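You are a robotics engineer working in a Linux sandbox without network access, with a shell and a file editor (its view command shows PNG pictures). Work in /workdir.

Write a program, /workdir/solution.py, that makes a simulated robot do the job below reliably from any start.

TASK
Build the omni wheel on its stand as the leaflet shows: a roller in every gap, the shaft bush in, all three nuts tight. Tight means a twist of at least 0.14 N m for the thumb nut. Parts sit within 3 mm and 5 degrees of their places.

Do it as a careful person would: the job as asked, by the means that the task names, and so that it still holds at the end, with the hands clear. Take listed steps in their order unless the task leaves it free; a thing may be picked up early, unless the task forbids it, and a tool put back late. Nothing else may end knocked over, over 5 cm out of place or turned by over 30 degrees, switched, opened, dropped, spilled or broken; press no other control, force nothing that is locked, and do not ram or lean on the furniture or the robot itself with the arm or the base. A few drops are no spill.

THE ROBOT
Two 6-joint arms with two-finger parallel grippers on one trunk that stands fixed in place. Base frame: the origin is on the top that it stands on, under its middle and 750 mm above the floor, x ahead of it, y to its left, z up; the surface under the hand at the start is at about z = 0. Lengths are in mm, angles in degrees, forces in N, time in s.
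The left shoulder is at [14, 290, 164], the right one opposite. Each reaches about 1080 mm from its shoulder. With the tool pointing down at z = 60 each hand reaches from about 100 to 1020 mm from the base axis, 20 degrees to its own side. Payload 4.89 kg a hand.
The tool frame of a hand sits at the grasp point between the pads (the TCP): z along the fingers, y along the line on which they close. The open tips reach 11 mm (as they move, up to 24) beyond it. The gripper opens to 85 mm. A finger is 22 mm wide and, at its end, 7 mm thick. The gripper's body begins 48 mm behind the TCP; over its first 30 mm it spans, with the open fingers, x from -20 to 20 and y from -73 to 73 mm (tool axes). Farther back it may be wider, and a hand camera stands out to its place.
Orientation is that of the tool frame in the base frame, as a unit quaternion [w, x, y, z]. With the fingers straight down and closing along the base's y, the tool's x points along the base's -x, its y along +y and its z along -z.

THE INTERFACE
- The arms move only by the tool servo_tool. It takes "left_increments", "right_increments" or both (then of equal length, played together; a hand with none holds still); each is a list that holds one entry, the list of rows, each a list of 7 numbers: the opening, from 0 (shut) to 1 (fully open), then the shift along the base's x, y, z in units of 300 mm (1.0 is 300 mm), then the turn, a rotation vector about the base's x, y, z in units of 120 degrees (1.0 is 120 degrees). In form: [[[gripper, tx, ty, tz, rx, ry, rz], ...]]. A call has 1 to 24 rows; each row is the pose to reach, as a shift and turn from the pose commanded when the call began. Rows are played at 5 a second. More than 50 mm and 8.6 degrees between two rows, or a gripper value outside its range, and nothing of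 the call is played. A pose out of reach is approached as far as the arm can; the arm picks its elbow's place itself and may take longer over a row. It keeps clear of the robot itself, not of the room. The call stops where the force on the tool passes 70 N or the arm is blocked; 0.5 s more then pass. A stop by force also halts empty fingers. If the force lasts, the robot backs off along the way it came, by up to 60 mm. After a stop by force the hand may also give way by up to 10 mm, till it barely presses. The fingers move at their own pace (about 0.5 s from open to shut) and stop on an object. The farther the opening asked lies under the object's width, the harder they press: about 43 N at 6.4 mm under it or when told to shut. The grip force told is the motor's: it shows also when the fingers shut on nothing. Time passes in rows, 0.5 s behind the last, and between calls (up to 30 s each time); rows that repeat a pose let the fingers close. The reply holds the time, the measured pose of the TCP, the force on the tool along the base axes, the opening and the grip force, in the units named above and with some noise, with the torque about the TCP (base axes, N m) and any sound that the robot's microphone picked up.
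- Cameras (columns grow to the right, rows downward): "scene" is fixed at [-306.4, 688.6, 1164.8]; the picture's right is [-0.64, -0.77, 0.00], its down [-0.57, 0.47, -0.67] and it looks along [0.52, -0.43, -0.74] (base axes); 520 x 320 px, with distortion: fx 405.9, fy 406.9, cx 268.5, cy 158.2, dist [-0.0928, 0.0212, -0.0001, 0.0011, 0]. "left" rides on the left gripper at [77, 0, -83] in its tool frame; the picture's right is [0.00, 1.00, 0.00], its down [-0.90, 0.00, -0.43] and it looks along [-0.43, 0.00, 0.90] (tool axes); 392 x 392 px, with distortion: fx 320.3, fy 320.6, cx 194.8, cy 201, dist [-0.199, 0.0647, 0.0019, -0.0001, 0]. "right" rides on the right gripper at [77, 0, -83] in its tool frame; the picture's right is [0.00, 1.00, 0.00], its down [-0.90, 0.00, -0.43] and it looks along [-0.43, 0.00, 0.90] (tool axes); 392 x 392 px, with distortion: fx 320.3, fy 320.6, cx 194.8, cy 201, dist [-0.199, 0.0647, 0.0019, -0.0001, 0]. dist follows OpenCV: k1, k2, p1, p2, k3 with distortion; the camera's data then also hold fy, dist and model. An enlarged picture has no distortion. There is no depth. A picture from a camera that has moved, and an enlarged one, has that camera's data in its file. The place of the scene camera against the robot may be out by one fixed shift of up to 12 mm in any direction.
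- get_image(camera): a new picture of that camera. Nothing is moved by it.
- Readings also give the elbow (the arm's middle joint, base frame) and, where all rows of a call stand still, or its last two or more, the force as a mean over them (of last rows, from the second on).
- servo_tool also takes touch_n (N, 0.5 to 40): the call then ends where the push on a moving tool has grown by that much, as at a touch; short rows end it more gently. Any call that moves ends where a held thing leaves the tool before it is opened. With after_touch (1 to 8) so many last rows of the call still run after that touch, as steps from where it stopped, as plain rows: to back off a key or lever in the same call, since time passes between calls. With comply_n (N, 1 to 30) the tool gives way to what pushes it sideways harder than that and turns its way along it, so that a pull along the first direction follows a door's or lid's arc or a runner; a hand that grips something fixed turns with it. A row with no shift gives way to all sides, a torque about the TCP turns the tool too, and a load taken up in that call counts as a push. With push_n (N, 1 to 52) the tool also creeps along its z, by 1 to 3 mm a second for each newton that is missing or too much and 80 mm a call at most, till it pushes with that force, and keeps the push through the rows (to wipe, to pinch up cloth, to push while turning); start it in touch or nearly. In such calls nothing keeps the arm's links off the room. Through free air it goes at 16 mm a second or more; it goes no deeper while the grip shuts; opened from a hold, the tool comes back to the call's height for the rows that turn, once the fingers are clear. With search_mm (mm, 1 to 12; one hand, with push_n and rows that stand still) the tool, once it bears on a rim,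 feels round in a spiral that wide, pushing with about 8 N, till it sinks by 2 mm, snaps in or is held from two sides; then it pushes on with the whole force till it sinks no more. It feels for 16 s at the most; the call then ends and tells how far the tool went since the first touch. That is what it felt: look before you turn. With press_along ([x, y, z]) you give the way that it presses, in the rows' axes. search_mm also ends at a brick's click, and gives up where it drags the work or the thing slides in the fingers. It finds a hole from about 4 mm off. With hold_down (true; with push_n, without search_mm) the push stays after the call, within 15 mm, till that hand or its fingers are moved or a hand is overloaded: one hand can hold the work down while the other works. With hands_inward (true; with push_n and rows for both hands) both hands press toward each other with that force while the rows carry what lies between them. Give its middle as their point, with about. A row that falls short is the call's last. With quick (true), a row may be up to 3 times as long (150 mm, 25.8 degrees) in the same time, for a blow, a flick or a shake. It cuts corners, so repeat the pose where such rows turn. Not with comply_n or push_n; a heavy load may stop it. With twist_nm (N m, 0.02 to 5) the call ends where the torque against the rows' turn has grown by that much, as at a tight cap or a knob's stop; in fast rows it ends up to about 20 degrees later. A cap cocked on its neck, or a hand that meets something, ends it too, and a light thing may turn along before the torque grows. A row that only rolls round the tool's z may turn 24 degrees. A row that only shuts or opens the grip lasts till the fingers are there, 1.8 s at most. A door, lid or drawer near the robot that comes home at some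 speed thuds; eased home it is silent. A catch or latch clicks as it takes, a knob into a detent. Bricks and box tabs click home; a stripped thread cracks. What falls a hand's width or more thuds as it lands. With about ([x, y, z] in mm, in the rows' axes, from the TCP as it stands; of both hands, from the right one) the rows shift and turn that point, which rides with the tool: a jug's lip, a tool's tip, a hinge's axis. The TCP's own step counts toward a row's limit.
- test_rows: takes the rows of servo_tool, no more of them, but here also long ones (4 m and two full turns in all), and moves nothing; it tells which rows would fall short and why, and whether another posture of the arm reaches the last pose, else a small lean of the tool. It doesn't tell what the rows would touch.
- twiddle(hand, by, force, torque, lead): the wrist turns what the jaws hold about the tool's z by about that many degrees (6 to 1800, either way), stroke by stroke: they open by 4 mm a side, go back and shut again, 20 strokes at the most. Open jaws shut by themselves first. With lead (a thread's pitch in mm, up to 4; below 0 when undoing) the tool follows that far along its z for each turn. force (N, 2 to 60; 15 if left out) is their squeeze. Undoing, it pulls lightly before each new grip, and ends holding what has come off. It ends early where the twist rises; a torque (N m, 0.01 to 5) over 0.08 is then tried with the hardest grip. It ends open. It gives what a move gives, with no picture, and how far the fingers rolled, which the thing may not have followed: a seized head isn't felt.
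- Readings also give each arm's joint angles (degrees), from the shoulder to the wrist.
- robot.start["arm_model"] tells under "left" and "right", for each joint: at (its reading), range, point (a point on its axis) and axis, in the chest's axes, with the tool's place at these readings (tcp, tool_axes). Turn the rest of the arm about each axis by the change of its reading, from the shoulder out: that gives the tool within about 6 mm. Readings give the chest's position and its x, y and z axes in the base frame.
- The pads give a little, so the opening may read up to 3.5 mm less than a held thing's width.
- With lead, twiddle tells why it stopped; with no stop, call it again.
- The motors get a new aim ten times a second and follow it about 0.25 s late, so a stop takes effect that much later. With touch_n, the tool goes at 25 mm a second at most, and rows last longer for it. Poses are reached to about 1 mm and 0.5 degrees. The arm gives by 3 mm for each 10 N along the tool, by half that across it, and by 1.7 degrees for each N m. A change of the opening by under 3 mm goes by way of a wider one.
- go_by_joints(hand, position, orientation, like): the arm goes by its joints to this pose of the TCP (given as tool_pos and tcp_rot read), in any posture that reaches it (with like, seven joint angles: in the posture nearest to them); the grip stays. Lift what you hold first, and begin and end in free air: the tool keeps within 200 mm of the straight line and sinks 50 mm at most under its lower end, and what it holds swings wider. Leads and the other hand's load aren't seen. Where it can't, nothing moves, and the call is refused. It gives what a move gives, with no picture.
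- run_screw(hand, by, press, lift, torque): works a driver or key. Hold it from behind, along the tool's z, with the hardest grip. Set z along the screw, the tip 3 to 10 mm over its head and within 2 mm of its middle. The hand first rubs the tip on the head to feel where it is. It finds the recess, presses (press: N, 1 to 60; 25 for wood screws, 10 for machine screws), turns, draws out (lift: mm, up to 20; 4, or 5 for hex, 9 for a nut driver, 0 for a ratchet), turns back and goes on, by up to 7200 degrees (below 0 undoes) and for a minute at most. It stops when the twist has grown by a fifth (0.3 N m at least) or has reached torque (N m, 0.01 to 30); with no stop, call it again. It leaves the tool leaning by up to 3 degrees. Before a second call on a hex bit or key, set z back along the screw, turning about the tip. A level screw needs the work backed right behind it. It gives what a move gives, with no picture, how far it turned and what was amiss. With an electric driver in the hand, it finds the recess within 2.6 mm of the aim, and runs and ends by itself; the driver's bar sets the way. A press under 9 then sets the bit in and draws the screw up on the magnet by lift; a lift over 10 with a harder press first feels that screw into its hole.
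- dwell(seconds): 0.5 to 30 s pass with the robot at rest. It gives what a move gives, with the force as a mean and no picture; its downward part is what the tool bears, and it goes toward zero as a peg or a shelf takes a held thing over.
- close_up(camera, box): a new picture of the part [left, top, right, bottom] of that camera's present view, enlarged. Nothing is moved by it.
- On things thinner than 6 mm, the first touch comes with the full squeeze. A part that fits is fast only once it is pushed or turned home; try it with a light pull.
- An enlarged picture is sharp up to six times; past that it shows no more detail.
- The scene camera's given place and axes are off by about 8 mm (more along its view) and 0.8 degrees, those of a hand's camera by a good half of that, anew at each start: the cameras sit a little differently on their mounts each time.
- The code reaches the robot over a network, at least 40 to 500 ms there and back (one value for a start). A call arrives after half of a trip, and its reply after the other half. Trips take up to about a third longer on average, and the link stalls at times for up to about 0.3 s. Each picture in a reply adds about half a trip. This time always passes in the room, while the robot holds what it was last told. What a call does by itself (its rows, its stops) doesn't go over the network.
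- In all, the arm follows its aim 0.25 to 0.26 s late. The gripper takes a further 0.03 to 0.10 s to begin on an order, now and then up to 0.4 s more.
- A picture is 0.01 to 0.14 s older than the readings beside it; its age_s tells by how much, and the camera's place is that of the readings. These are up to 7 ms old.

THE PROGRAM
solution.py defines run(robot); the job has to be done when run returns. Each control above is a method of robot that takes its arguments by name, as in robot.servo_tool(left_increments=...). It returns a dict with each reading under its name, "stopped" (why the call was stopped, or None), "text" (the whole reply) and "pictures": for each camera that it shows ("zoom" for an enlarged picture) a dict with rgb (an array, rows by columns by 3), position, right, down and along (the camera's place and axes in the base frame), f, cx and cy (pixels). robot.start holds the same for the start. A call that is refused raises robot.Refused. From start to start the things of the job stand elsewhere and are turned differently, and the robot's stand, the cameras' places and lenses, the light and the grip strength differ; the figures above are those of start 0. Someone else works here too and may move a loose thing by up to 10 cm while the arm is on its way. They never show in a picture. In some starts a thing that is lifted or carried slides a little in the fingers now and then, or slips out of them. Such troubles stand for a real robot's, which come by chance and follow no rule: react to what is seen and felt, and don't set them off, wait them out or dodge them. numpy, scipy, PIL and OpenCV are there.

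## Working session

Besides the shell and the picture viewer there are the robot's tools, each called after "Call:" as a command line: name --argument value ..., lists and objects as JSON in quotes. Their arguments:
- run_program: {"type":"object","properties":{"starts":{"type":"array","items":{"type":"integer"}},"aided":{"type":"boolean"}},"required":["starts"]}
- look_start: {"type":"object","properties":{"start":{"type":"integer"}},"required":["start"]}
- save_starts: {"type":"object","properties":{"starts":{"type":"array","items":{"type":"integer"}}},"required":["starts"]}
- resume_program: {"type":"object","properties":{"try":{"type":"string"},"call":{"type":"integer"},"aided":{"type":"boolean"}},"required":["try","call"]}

Start 0 reads:
time: 0.0
left_tool_pos: [643.2, 73.6, 268.3]
left_tcp_rot: [0.0, 0.0, 1.0, 0.0]
left_ft_force: [-0.3, 0.0, 0.0]
left_wrist_torque: [0.0, 0.01, -0.01]
left_width: 85.2
left_grasp_force: 0.0
left_joint angles: [19.3, 24.3, 0.0, 71.7, 96.0, 90.0, 19.3]
left_elbow: [223.3, 357.3, 553.1]
right_tool_pos: [555.1, -434.0, 318.1]
right_tcp_rot: [0.0, 0.0, 1.0, 0.0]
right_ft_force: [-0.1, 0.9, 1.1]
right_wrist_torque: [0.0, 0.01, 0.01]
right_width: 85.3
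right_grasp_force: 0.1
right_joint angles: [-17.3, -1.9, 0.0, 96.1, 94.2, 90.0, -17.3]
right_elbow: [48.6, -407.1, 588.9]
chest position: [-0.1, 0.0, 163.9]
chest axes: [[1.0, -0.0002, 0.0], [0.0002, 1.0, 0.0], [0.0, 0.0, 1.0]]
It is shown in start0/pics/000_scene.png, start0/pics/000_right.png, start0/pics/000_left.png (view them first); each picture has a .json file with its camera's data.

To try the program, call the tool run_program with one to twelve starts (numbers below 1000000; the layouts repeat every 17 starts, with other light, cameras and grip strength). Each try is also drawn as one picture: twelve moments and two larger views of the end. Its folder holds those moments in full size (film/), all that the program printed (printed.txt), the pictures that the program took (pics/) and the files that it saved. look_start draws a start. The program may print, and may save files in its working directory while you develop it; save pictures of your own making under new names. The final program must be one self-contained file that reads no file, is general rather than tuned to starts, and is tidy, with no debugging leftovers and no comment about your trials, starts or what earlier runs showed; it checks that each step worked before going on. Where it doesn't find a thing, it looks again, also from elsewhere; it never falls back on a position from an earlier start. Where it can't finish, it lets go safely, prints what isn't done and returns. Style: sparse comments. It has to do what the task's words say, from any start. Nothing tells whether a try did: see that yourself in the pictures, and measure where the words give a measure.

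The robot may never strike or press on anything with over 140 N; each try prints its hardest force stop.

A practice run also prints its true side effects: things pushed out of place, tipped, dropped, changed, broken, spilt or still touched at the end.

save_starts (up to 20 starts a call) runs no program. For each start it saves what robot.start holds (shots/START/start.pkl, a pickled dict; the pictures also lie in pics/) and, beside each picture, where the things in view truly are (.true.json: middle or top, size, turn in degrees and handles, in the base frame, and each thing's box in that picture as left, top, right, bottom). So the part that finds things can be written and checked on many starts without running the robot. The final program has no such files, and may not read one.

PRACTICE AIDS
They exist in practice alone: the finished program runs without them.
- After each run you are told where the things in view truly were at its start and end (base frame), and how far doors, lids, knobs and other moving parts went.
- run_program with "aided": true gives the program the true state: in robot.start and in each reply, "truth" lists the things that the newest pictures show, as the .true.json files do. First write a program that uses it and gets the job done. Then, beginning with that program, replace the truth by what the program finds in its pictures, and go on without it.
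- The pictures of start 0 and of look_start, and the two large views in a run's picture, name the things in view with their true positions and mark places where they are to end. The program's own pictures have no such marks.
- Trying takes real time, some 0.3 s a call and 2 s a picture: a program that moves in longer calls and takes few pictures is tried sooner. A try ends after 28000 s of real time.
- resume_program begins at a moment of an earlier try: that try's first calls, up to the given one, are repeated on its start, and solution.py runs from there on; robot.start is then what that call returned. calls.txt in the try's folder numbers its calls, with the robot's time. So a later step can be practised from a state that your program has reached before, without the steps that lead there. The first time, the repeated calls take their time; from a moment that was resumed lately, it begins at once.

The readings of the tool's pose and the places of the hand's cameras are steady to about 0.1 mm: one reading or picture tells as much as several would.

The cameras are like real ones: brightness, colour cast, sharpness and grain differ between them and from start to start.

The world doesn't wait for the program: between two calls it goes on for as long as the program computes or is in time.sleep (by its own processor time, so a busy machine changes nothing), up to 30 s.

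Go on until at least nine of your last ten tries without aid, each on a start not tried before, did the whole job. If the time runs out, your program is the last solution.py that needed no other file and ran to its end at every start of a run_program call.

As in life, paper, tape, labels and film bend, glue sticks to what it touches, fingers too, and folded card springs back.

```bash
cd /workdir; ls -laR . | head -50; cat start0/pics/*.json; nproc; free -g
```

```text
.:
total 16
drwxr-xr-x  4 agent agent 4096 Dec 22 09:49 .
drwxr-xr-x 22 root  root  4096 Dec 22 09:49 ..
drwxr-xr-x  2 agent agent 4096 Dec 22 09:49 pics
drwxr-xr-x  3 agent agent 4096 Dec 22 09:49 start0

./pics:
total 8
drwxr-xr-x 2 agent agent 4096 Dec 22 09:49 .
drwxr-xr-x 4 agent agent 4096 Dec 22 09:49 ..

./start0:
total 12
drwxr-xr-x 3 agent agent 4096 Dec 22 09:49 .
drwxr-xr-x 4 agent agent 4096 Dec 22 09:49 ..
drwxr-xr-x 2 agent agent 4096 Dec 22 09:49 pics

./start0/pics:
total 600
drwxr-xr-x 2 agent agent   4096 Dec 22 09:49 .
drwxr-xr-x 3 agent agent   4096 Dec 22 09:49 ..
-rw-r--r-- 1 agent agent    269 Jan  1  1970 000_left.json
-rw-r--r-- 1 agent agent 157070 Jan  1  1970 000_left.png
-rw-r--r-- 1 agent agent    271 Jan  1  1970 000_right.json
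-rw-r--r-- 1 agent agent 176574 Jan  1  1970 000_right.png
-rw-r--r-- 1 agent agent    276 Jan  1  1970 000_scene.json
-rw-r--r-- 1 agent agent 250172 Jan  1  1970 000_scene.png
{"position": [566.5, 74.3, 350.4], "right": [0.0003, 1.0, 0.0006], "down": [0.9026, -0.0005, 0.4306], "along": [0.4306, 0.0004, -0.9026], "f": 320.3, "cx": 194.8, "cy": 201.0, "fy": 320.6, "dist": [-0.199, 0.0647, 0.0019, -0.0001, 0], "model": "radial", "age_s": 0.053}{"position": [478.4, -434.2, 401.6], "right": [0.0008, 1.0, 0.0009], "down": [0.9022, -0.0011, 0.4314], "along": [0.4314, 0.0005, -0.9022], "f": 320.3, "cx": 194.8, "cy": 201.0, "fy": 320.6, "dist": [-0.199, 0.0647, 0.0019, -0.0001, 0], "model": "radial", "age_s": 0.056}{"position": [-306.4, 688.6, 1164.8], "right": [-0.6378, -0.7702, 0.0], "down": [-0.5704, 0.4723, -0.672], "along": [0.5176, -0.4286, -0.7406], "f": 405.9, "cx": 268.5, "cy": 158.2, "fy": 406.9, "dist": [-0.0928, 0.0212, -0.0001, 0.0011, 0], "model": "radial", "age_s": 0.036}2
               total        used        free      shared  buff/cache   available
Mem:               3           0           3           0           0           3
Swap:              0           0           0
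```

View /workdir/start0/pics/000_scene.png

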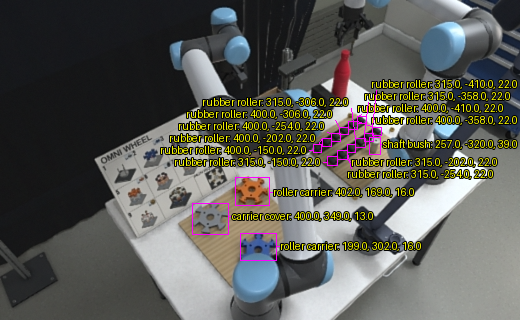

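View /workdir/start0/pics/000_right.png

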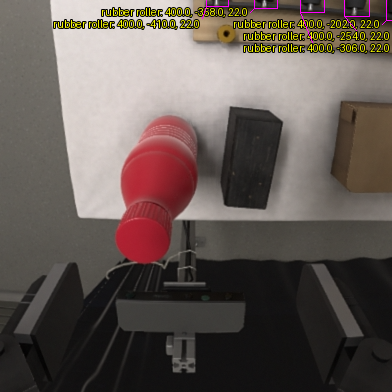

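View /workdir/start0/pics/000_left.png

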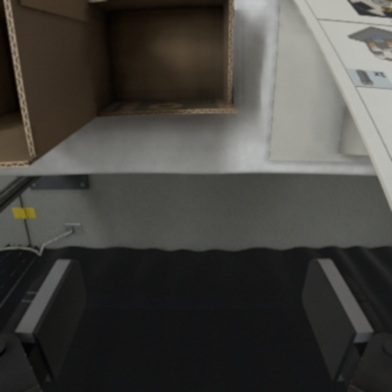

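Call:
save_starts --starts '[0,1,2,3,4,5,6,7,8,9,10,11,12,13,14,15,16]'

```text
shots/0: start.pkl, pics/000_scene.true.json, pics/000_right.true.json, pics/000_left.true.json
shots/1: start.pkl, pics/000_scene.true.json, pics/000_right.true.json, pics/000_left.true.json
shots/2: start.pkl, pics/000_scene.true.json, pics/000_right.true.json, pics/000_left.true.json
shots/3: start.pkl, pics/000_scene.true.json, pics/000_right.true.json, pics/000_left.true.json
shots/4: start.pkl, pics/000_scene.true.json, pics/000_right.true.json, pics/000_left.true.json
shots/5: start.pkl, pics/000_scene.true.json, pics/000_right.true.json, pics/000_left.true.json
shots/6: start.pkl, pics/000_scene.true.json, pics/000_right.true.json, pics/000_left.true.json
shots/7: start.pkl, pics/000_scene.true.json, pics/000_right.true.json, pics/000_left.true.json
shots/8: start.pkl, pics/000_scene.true.json, pics/000_right.true.json, pics/000_left.true.json
shots/9: start.pkl, pics/000_scene.true.json, pics/000_right.true.json, pics/000_left.true.json
shots/10: start.pkl, pics/000_scene.true.json, pics/000_right.true.json, pics/000_left.true.json
shots/11: start.pkl, pics/000_scene.true.json, pics/000_right.true.json, pics/000_left.true.json
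shots/12: start.pkl, pics/000_scene.true.json, pics/000_right.true.json, pics/000_left.true.json
shots/13: start.pkl, pics/000_scene.true.json, pics/000_right.true.json, pics/000_left.true.json
shots/14: start.pkl, pics/000_scene.true.json, pics/000_right.true.json, pics/000_left.true.json
shots/15: start.pkl, pics/000_scene.true.json, pics/000_right.true.json, pics/000_left.true.json
shots/16: start.pkl, pics/000_scene.true.json, pics/000_right.true.json, pics/000_left.true.json
```

Call:
look_start --start 1

```text
time: 0.0
left_tool_pos: [474.8, 0.9, 290.0]
left_tcp_rot: [0.0, 0.0, 1.0, 0.0]
left_ft_force: [0.5, 0.0, -0.1]
left_wrist_torque: [0.0, -0.01, -0.01]
left_width: 85.3
left_grasp_force: 0.0
left_joint angles: [32.1, 11.5, 0.0, 85.5, 97.1, 90.0, 32.1]
left_elbow: [127.1, 370.6, 579.0]
right_tool_pos: [451.3, -407.8, 277.7]
right_tcp_rot: [0.0, 0.0, 1.0, -0.001]
right_ft_force: [-0.1, 0.0, -0.5]
right_wrist_torque: [0.01, 0.0, -0.03]
right_width: 85.2
right_grasp_force: 0.0
right_joint angles: [-18.1, -16.5, 0.0, 114.1, 97.6, 90.1, -18.2]
right_elbow: [-53.4, -378.3, 573.6]
chest position: [-0.2, -0.0, 164.1]
chest axes: [[1.0, -0.0002, 0.0], [0.0002, 1.0, 0.0], [0.0, 0.0, 1.0]]
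pictures: runs/002_start1/pics/000_scene.png, runs/002_start1/pics/000_right.png, runs/002_start1/pics/000_left.png
```

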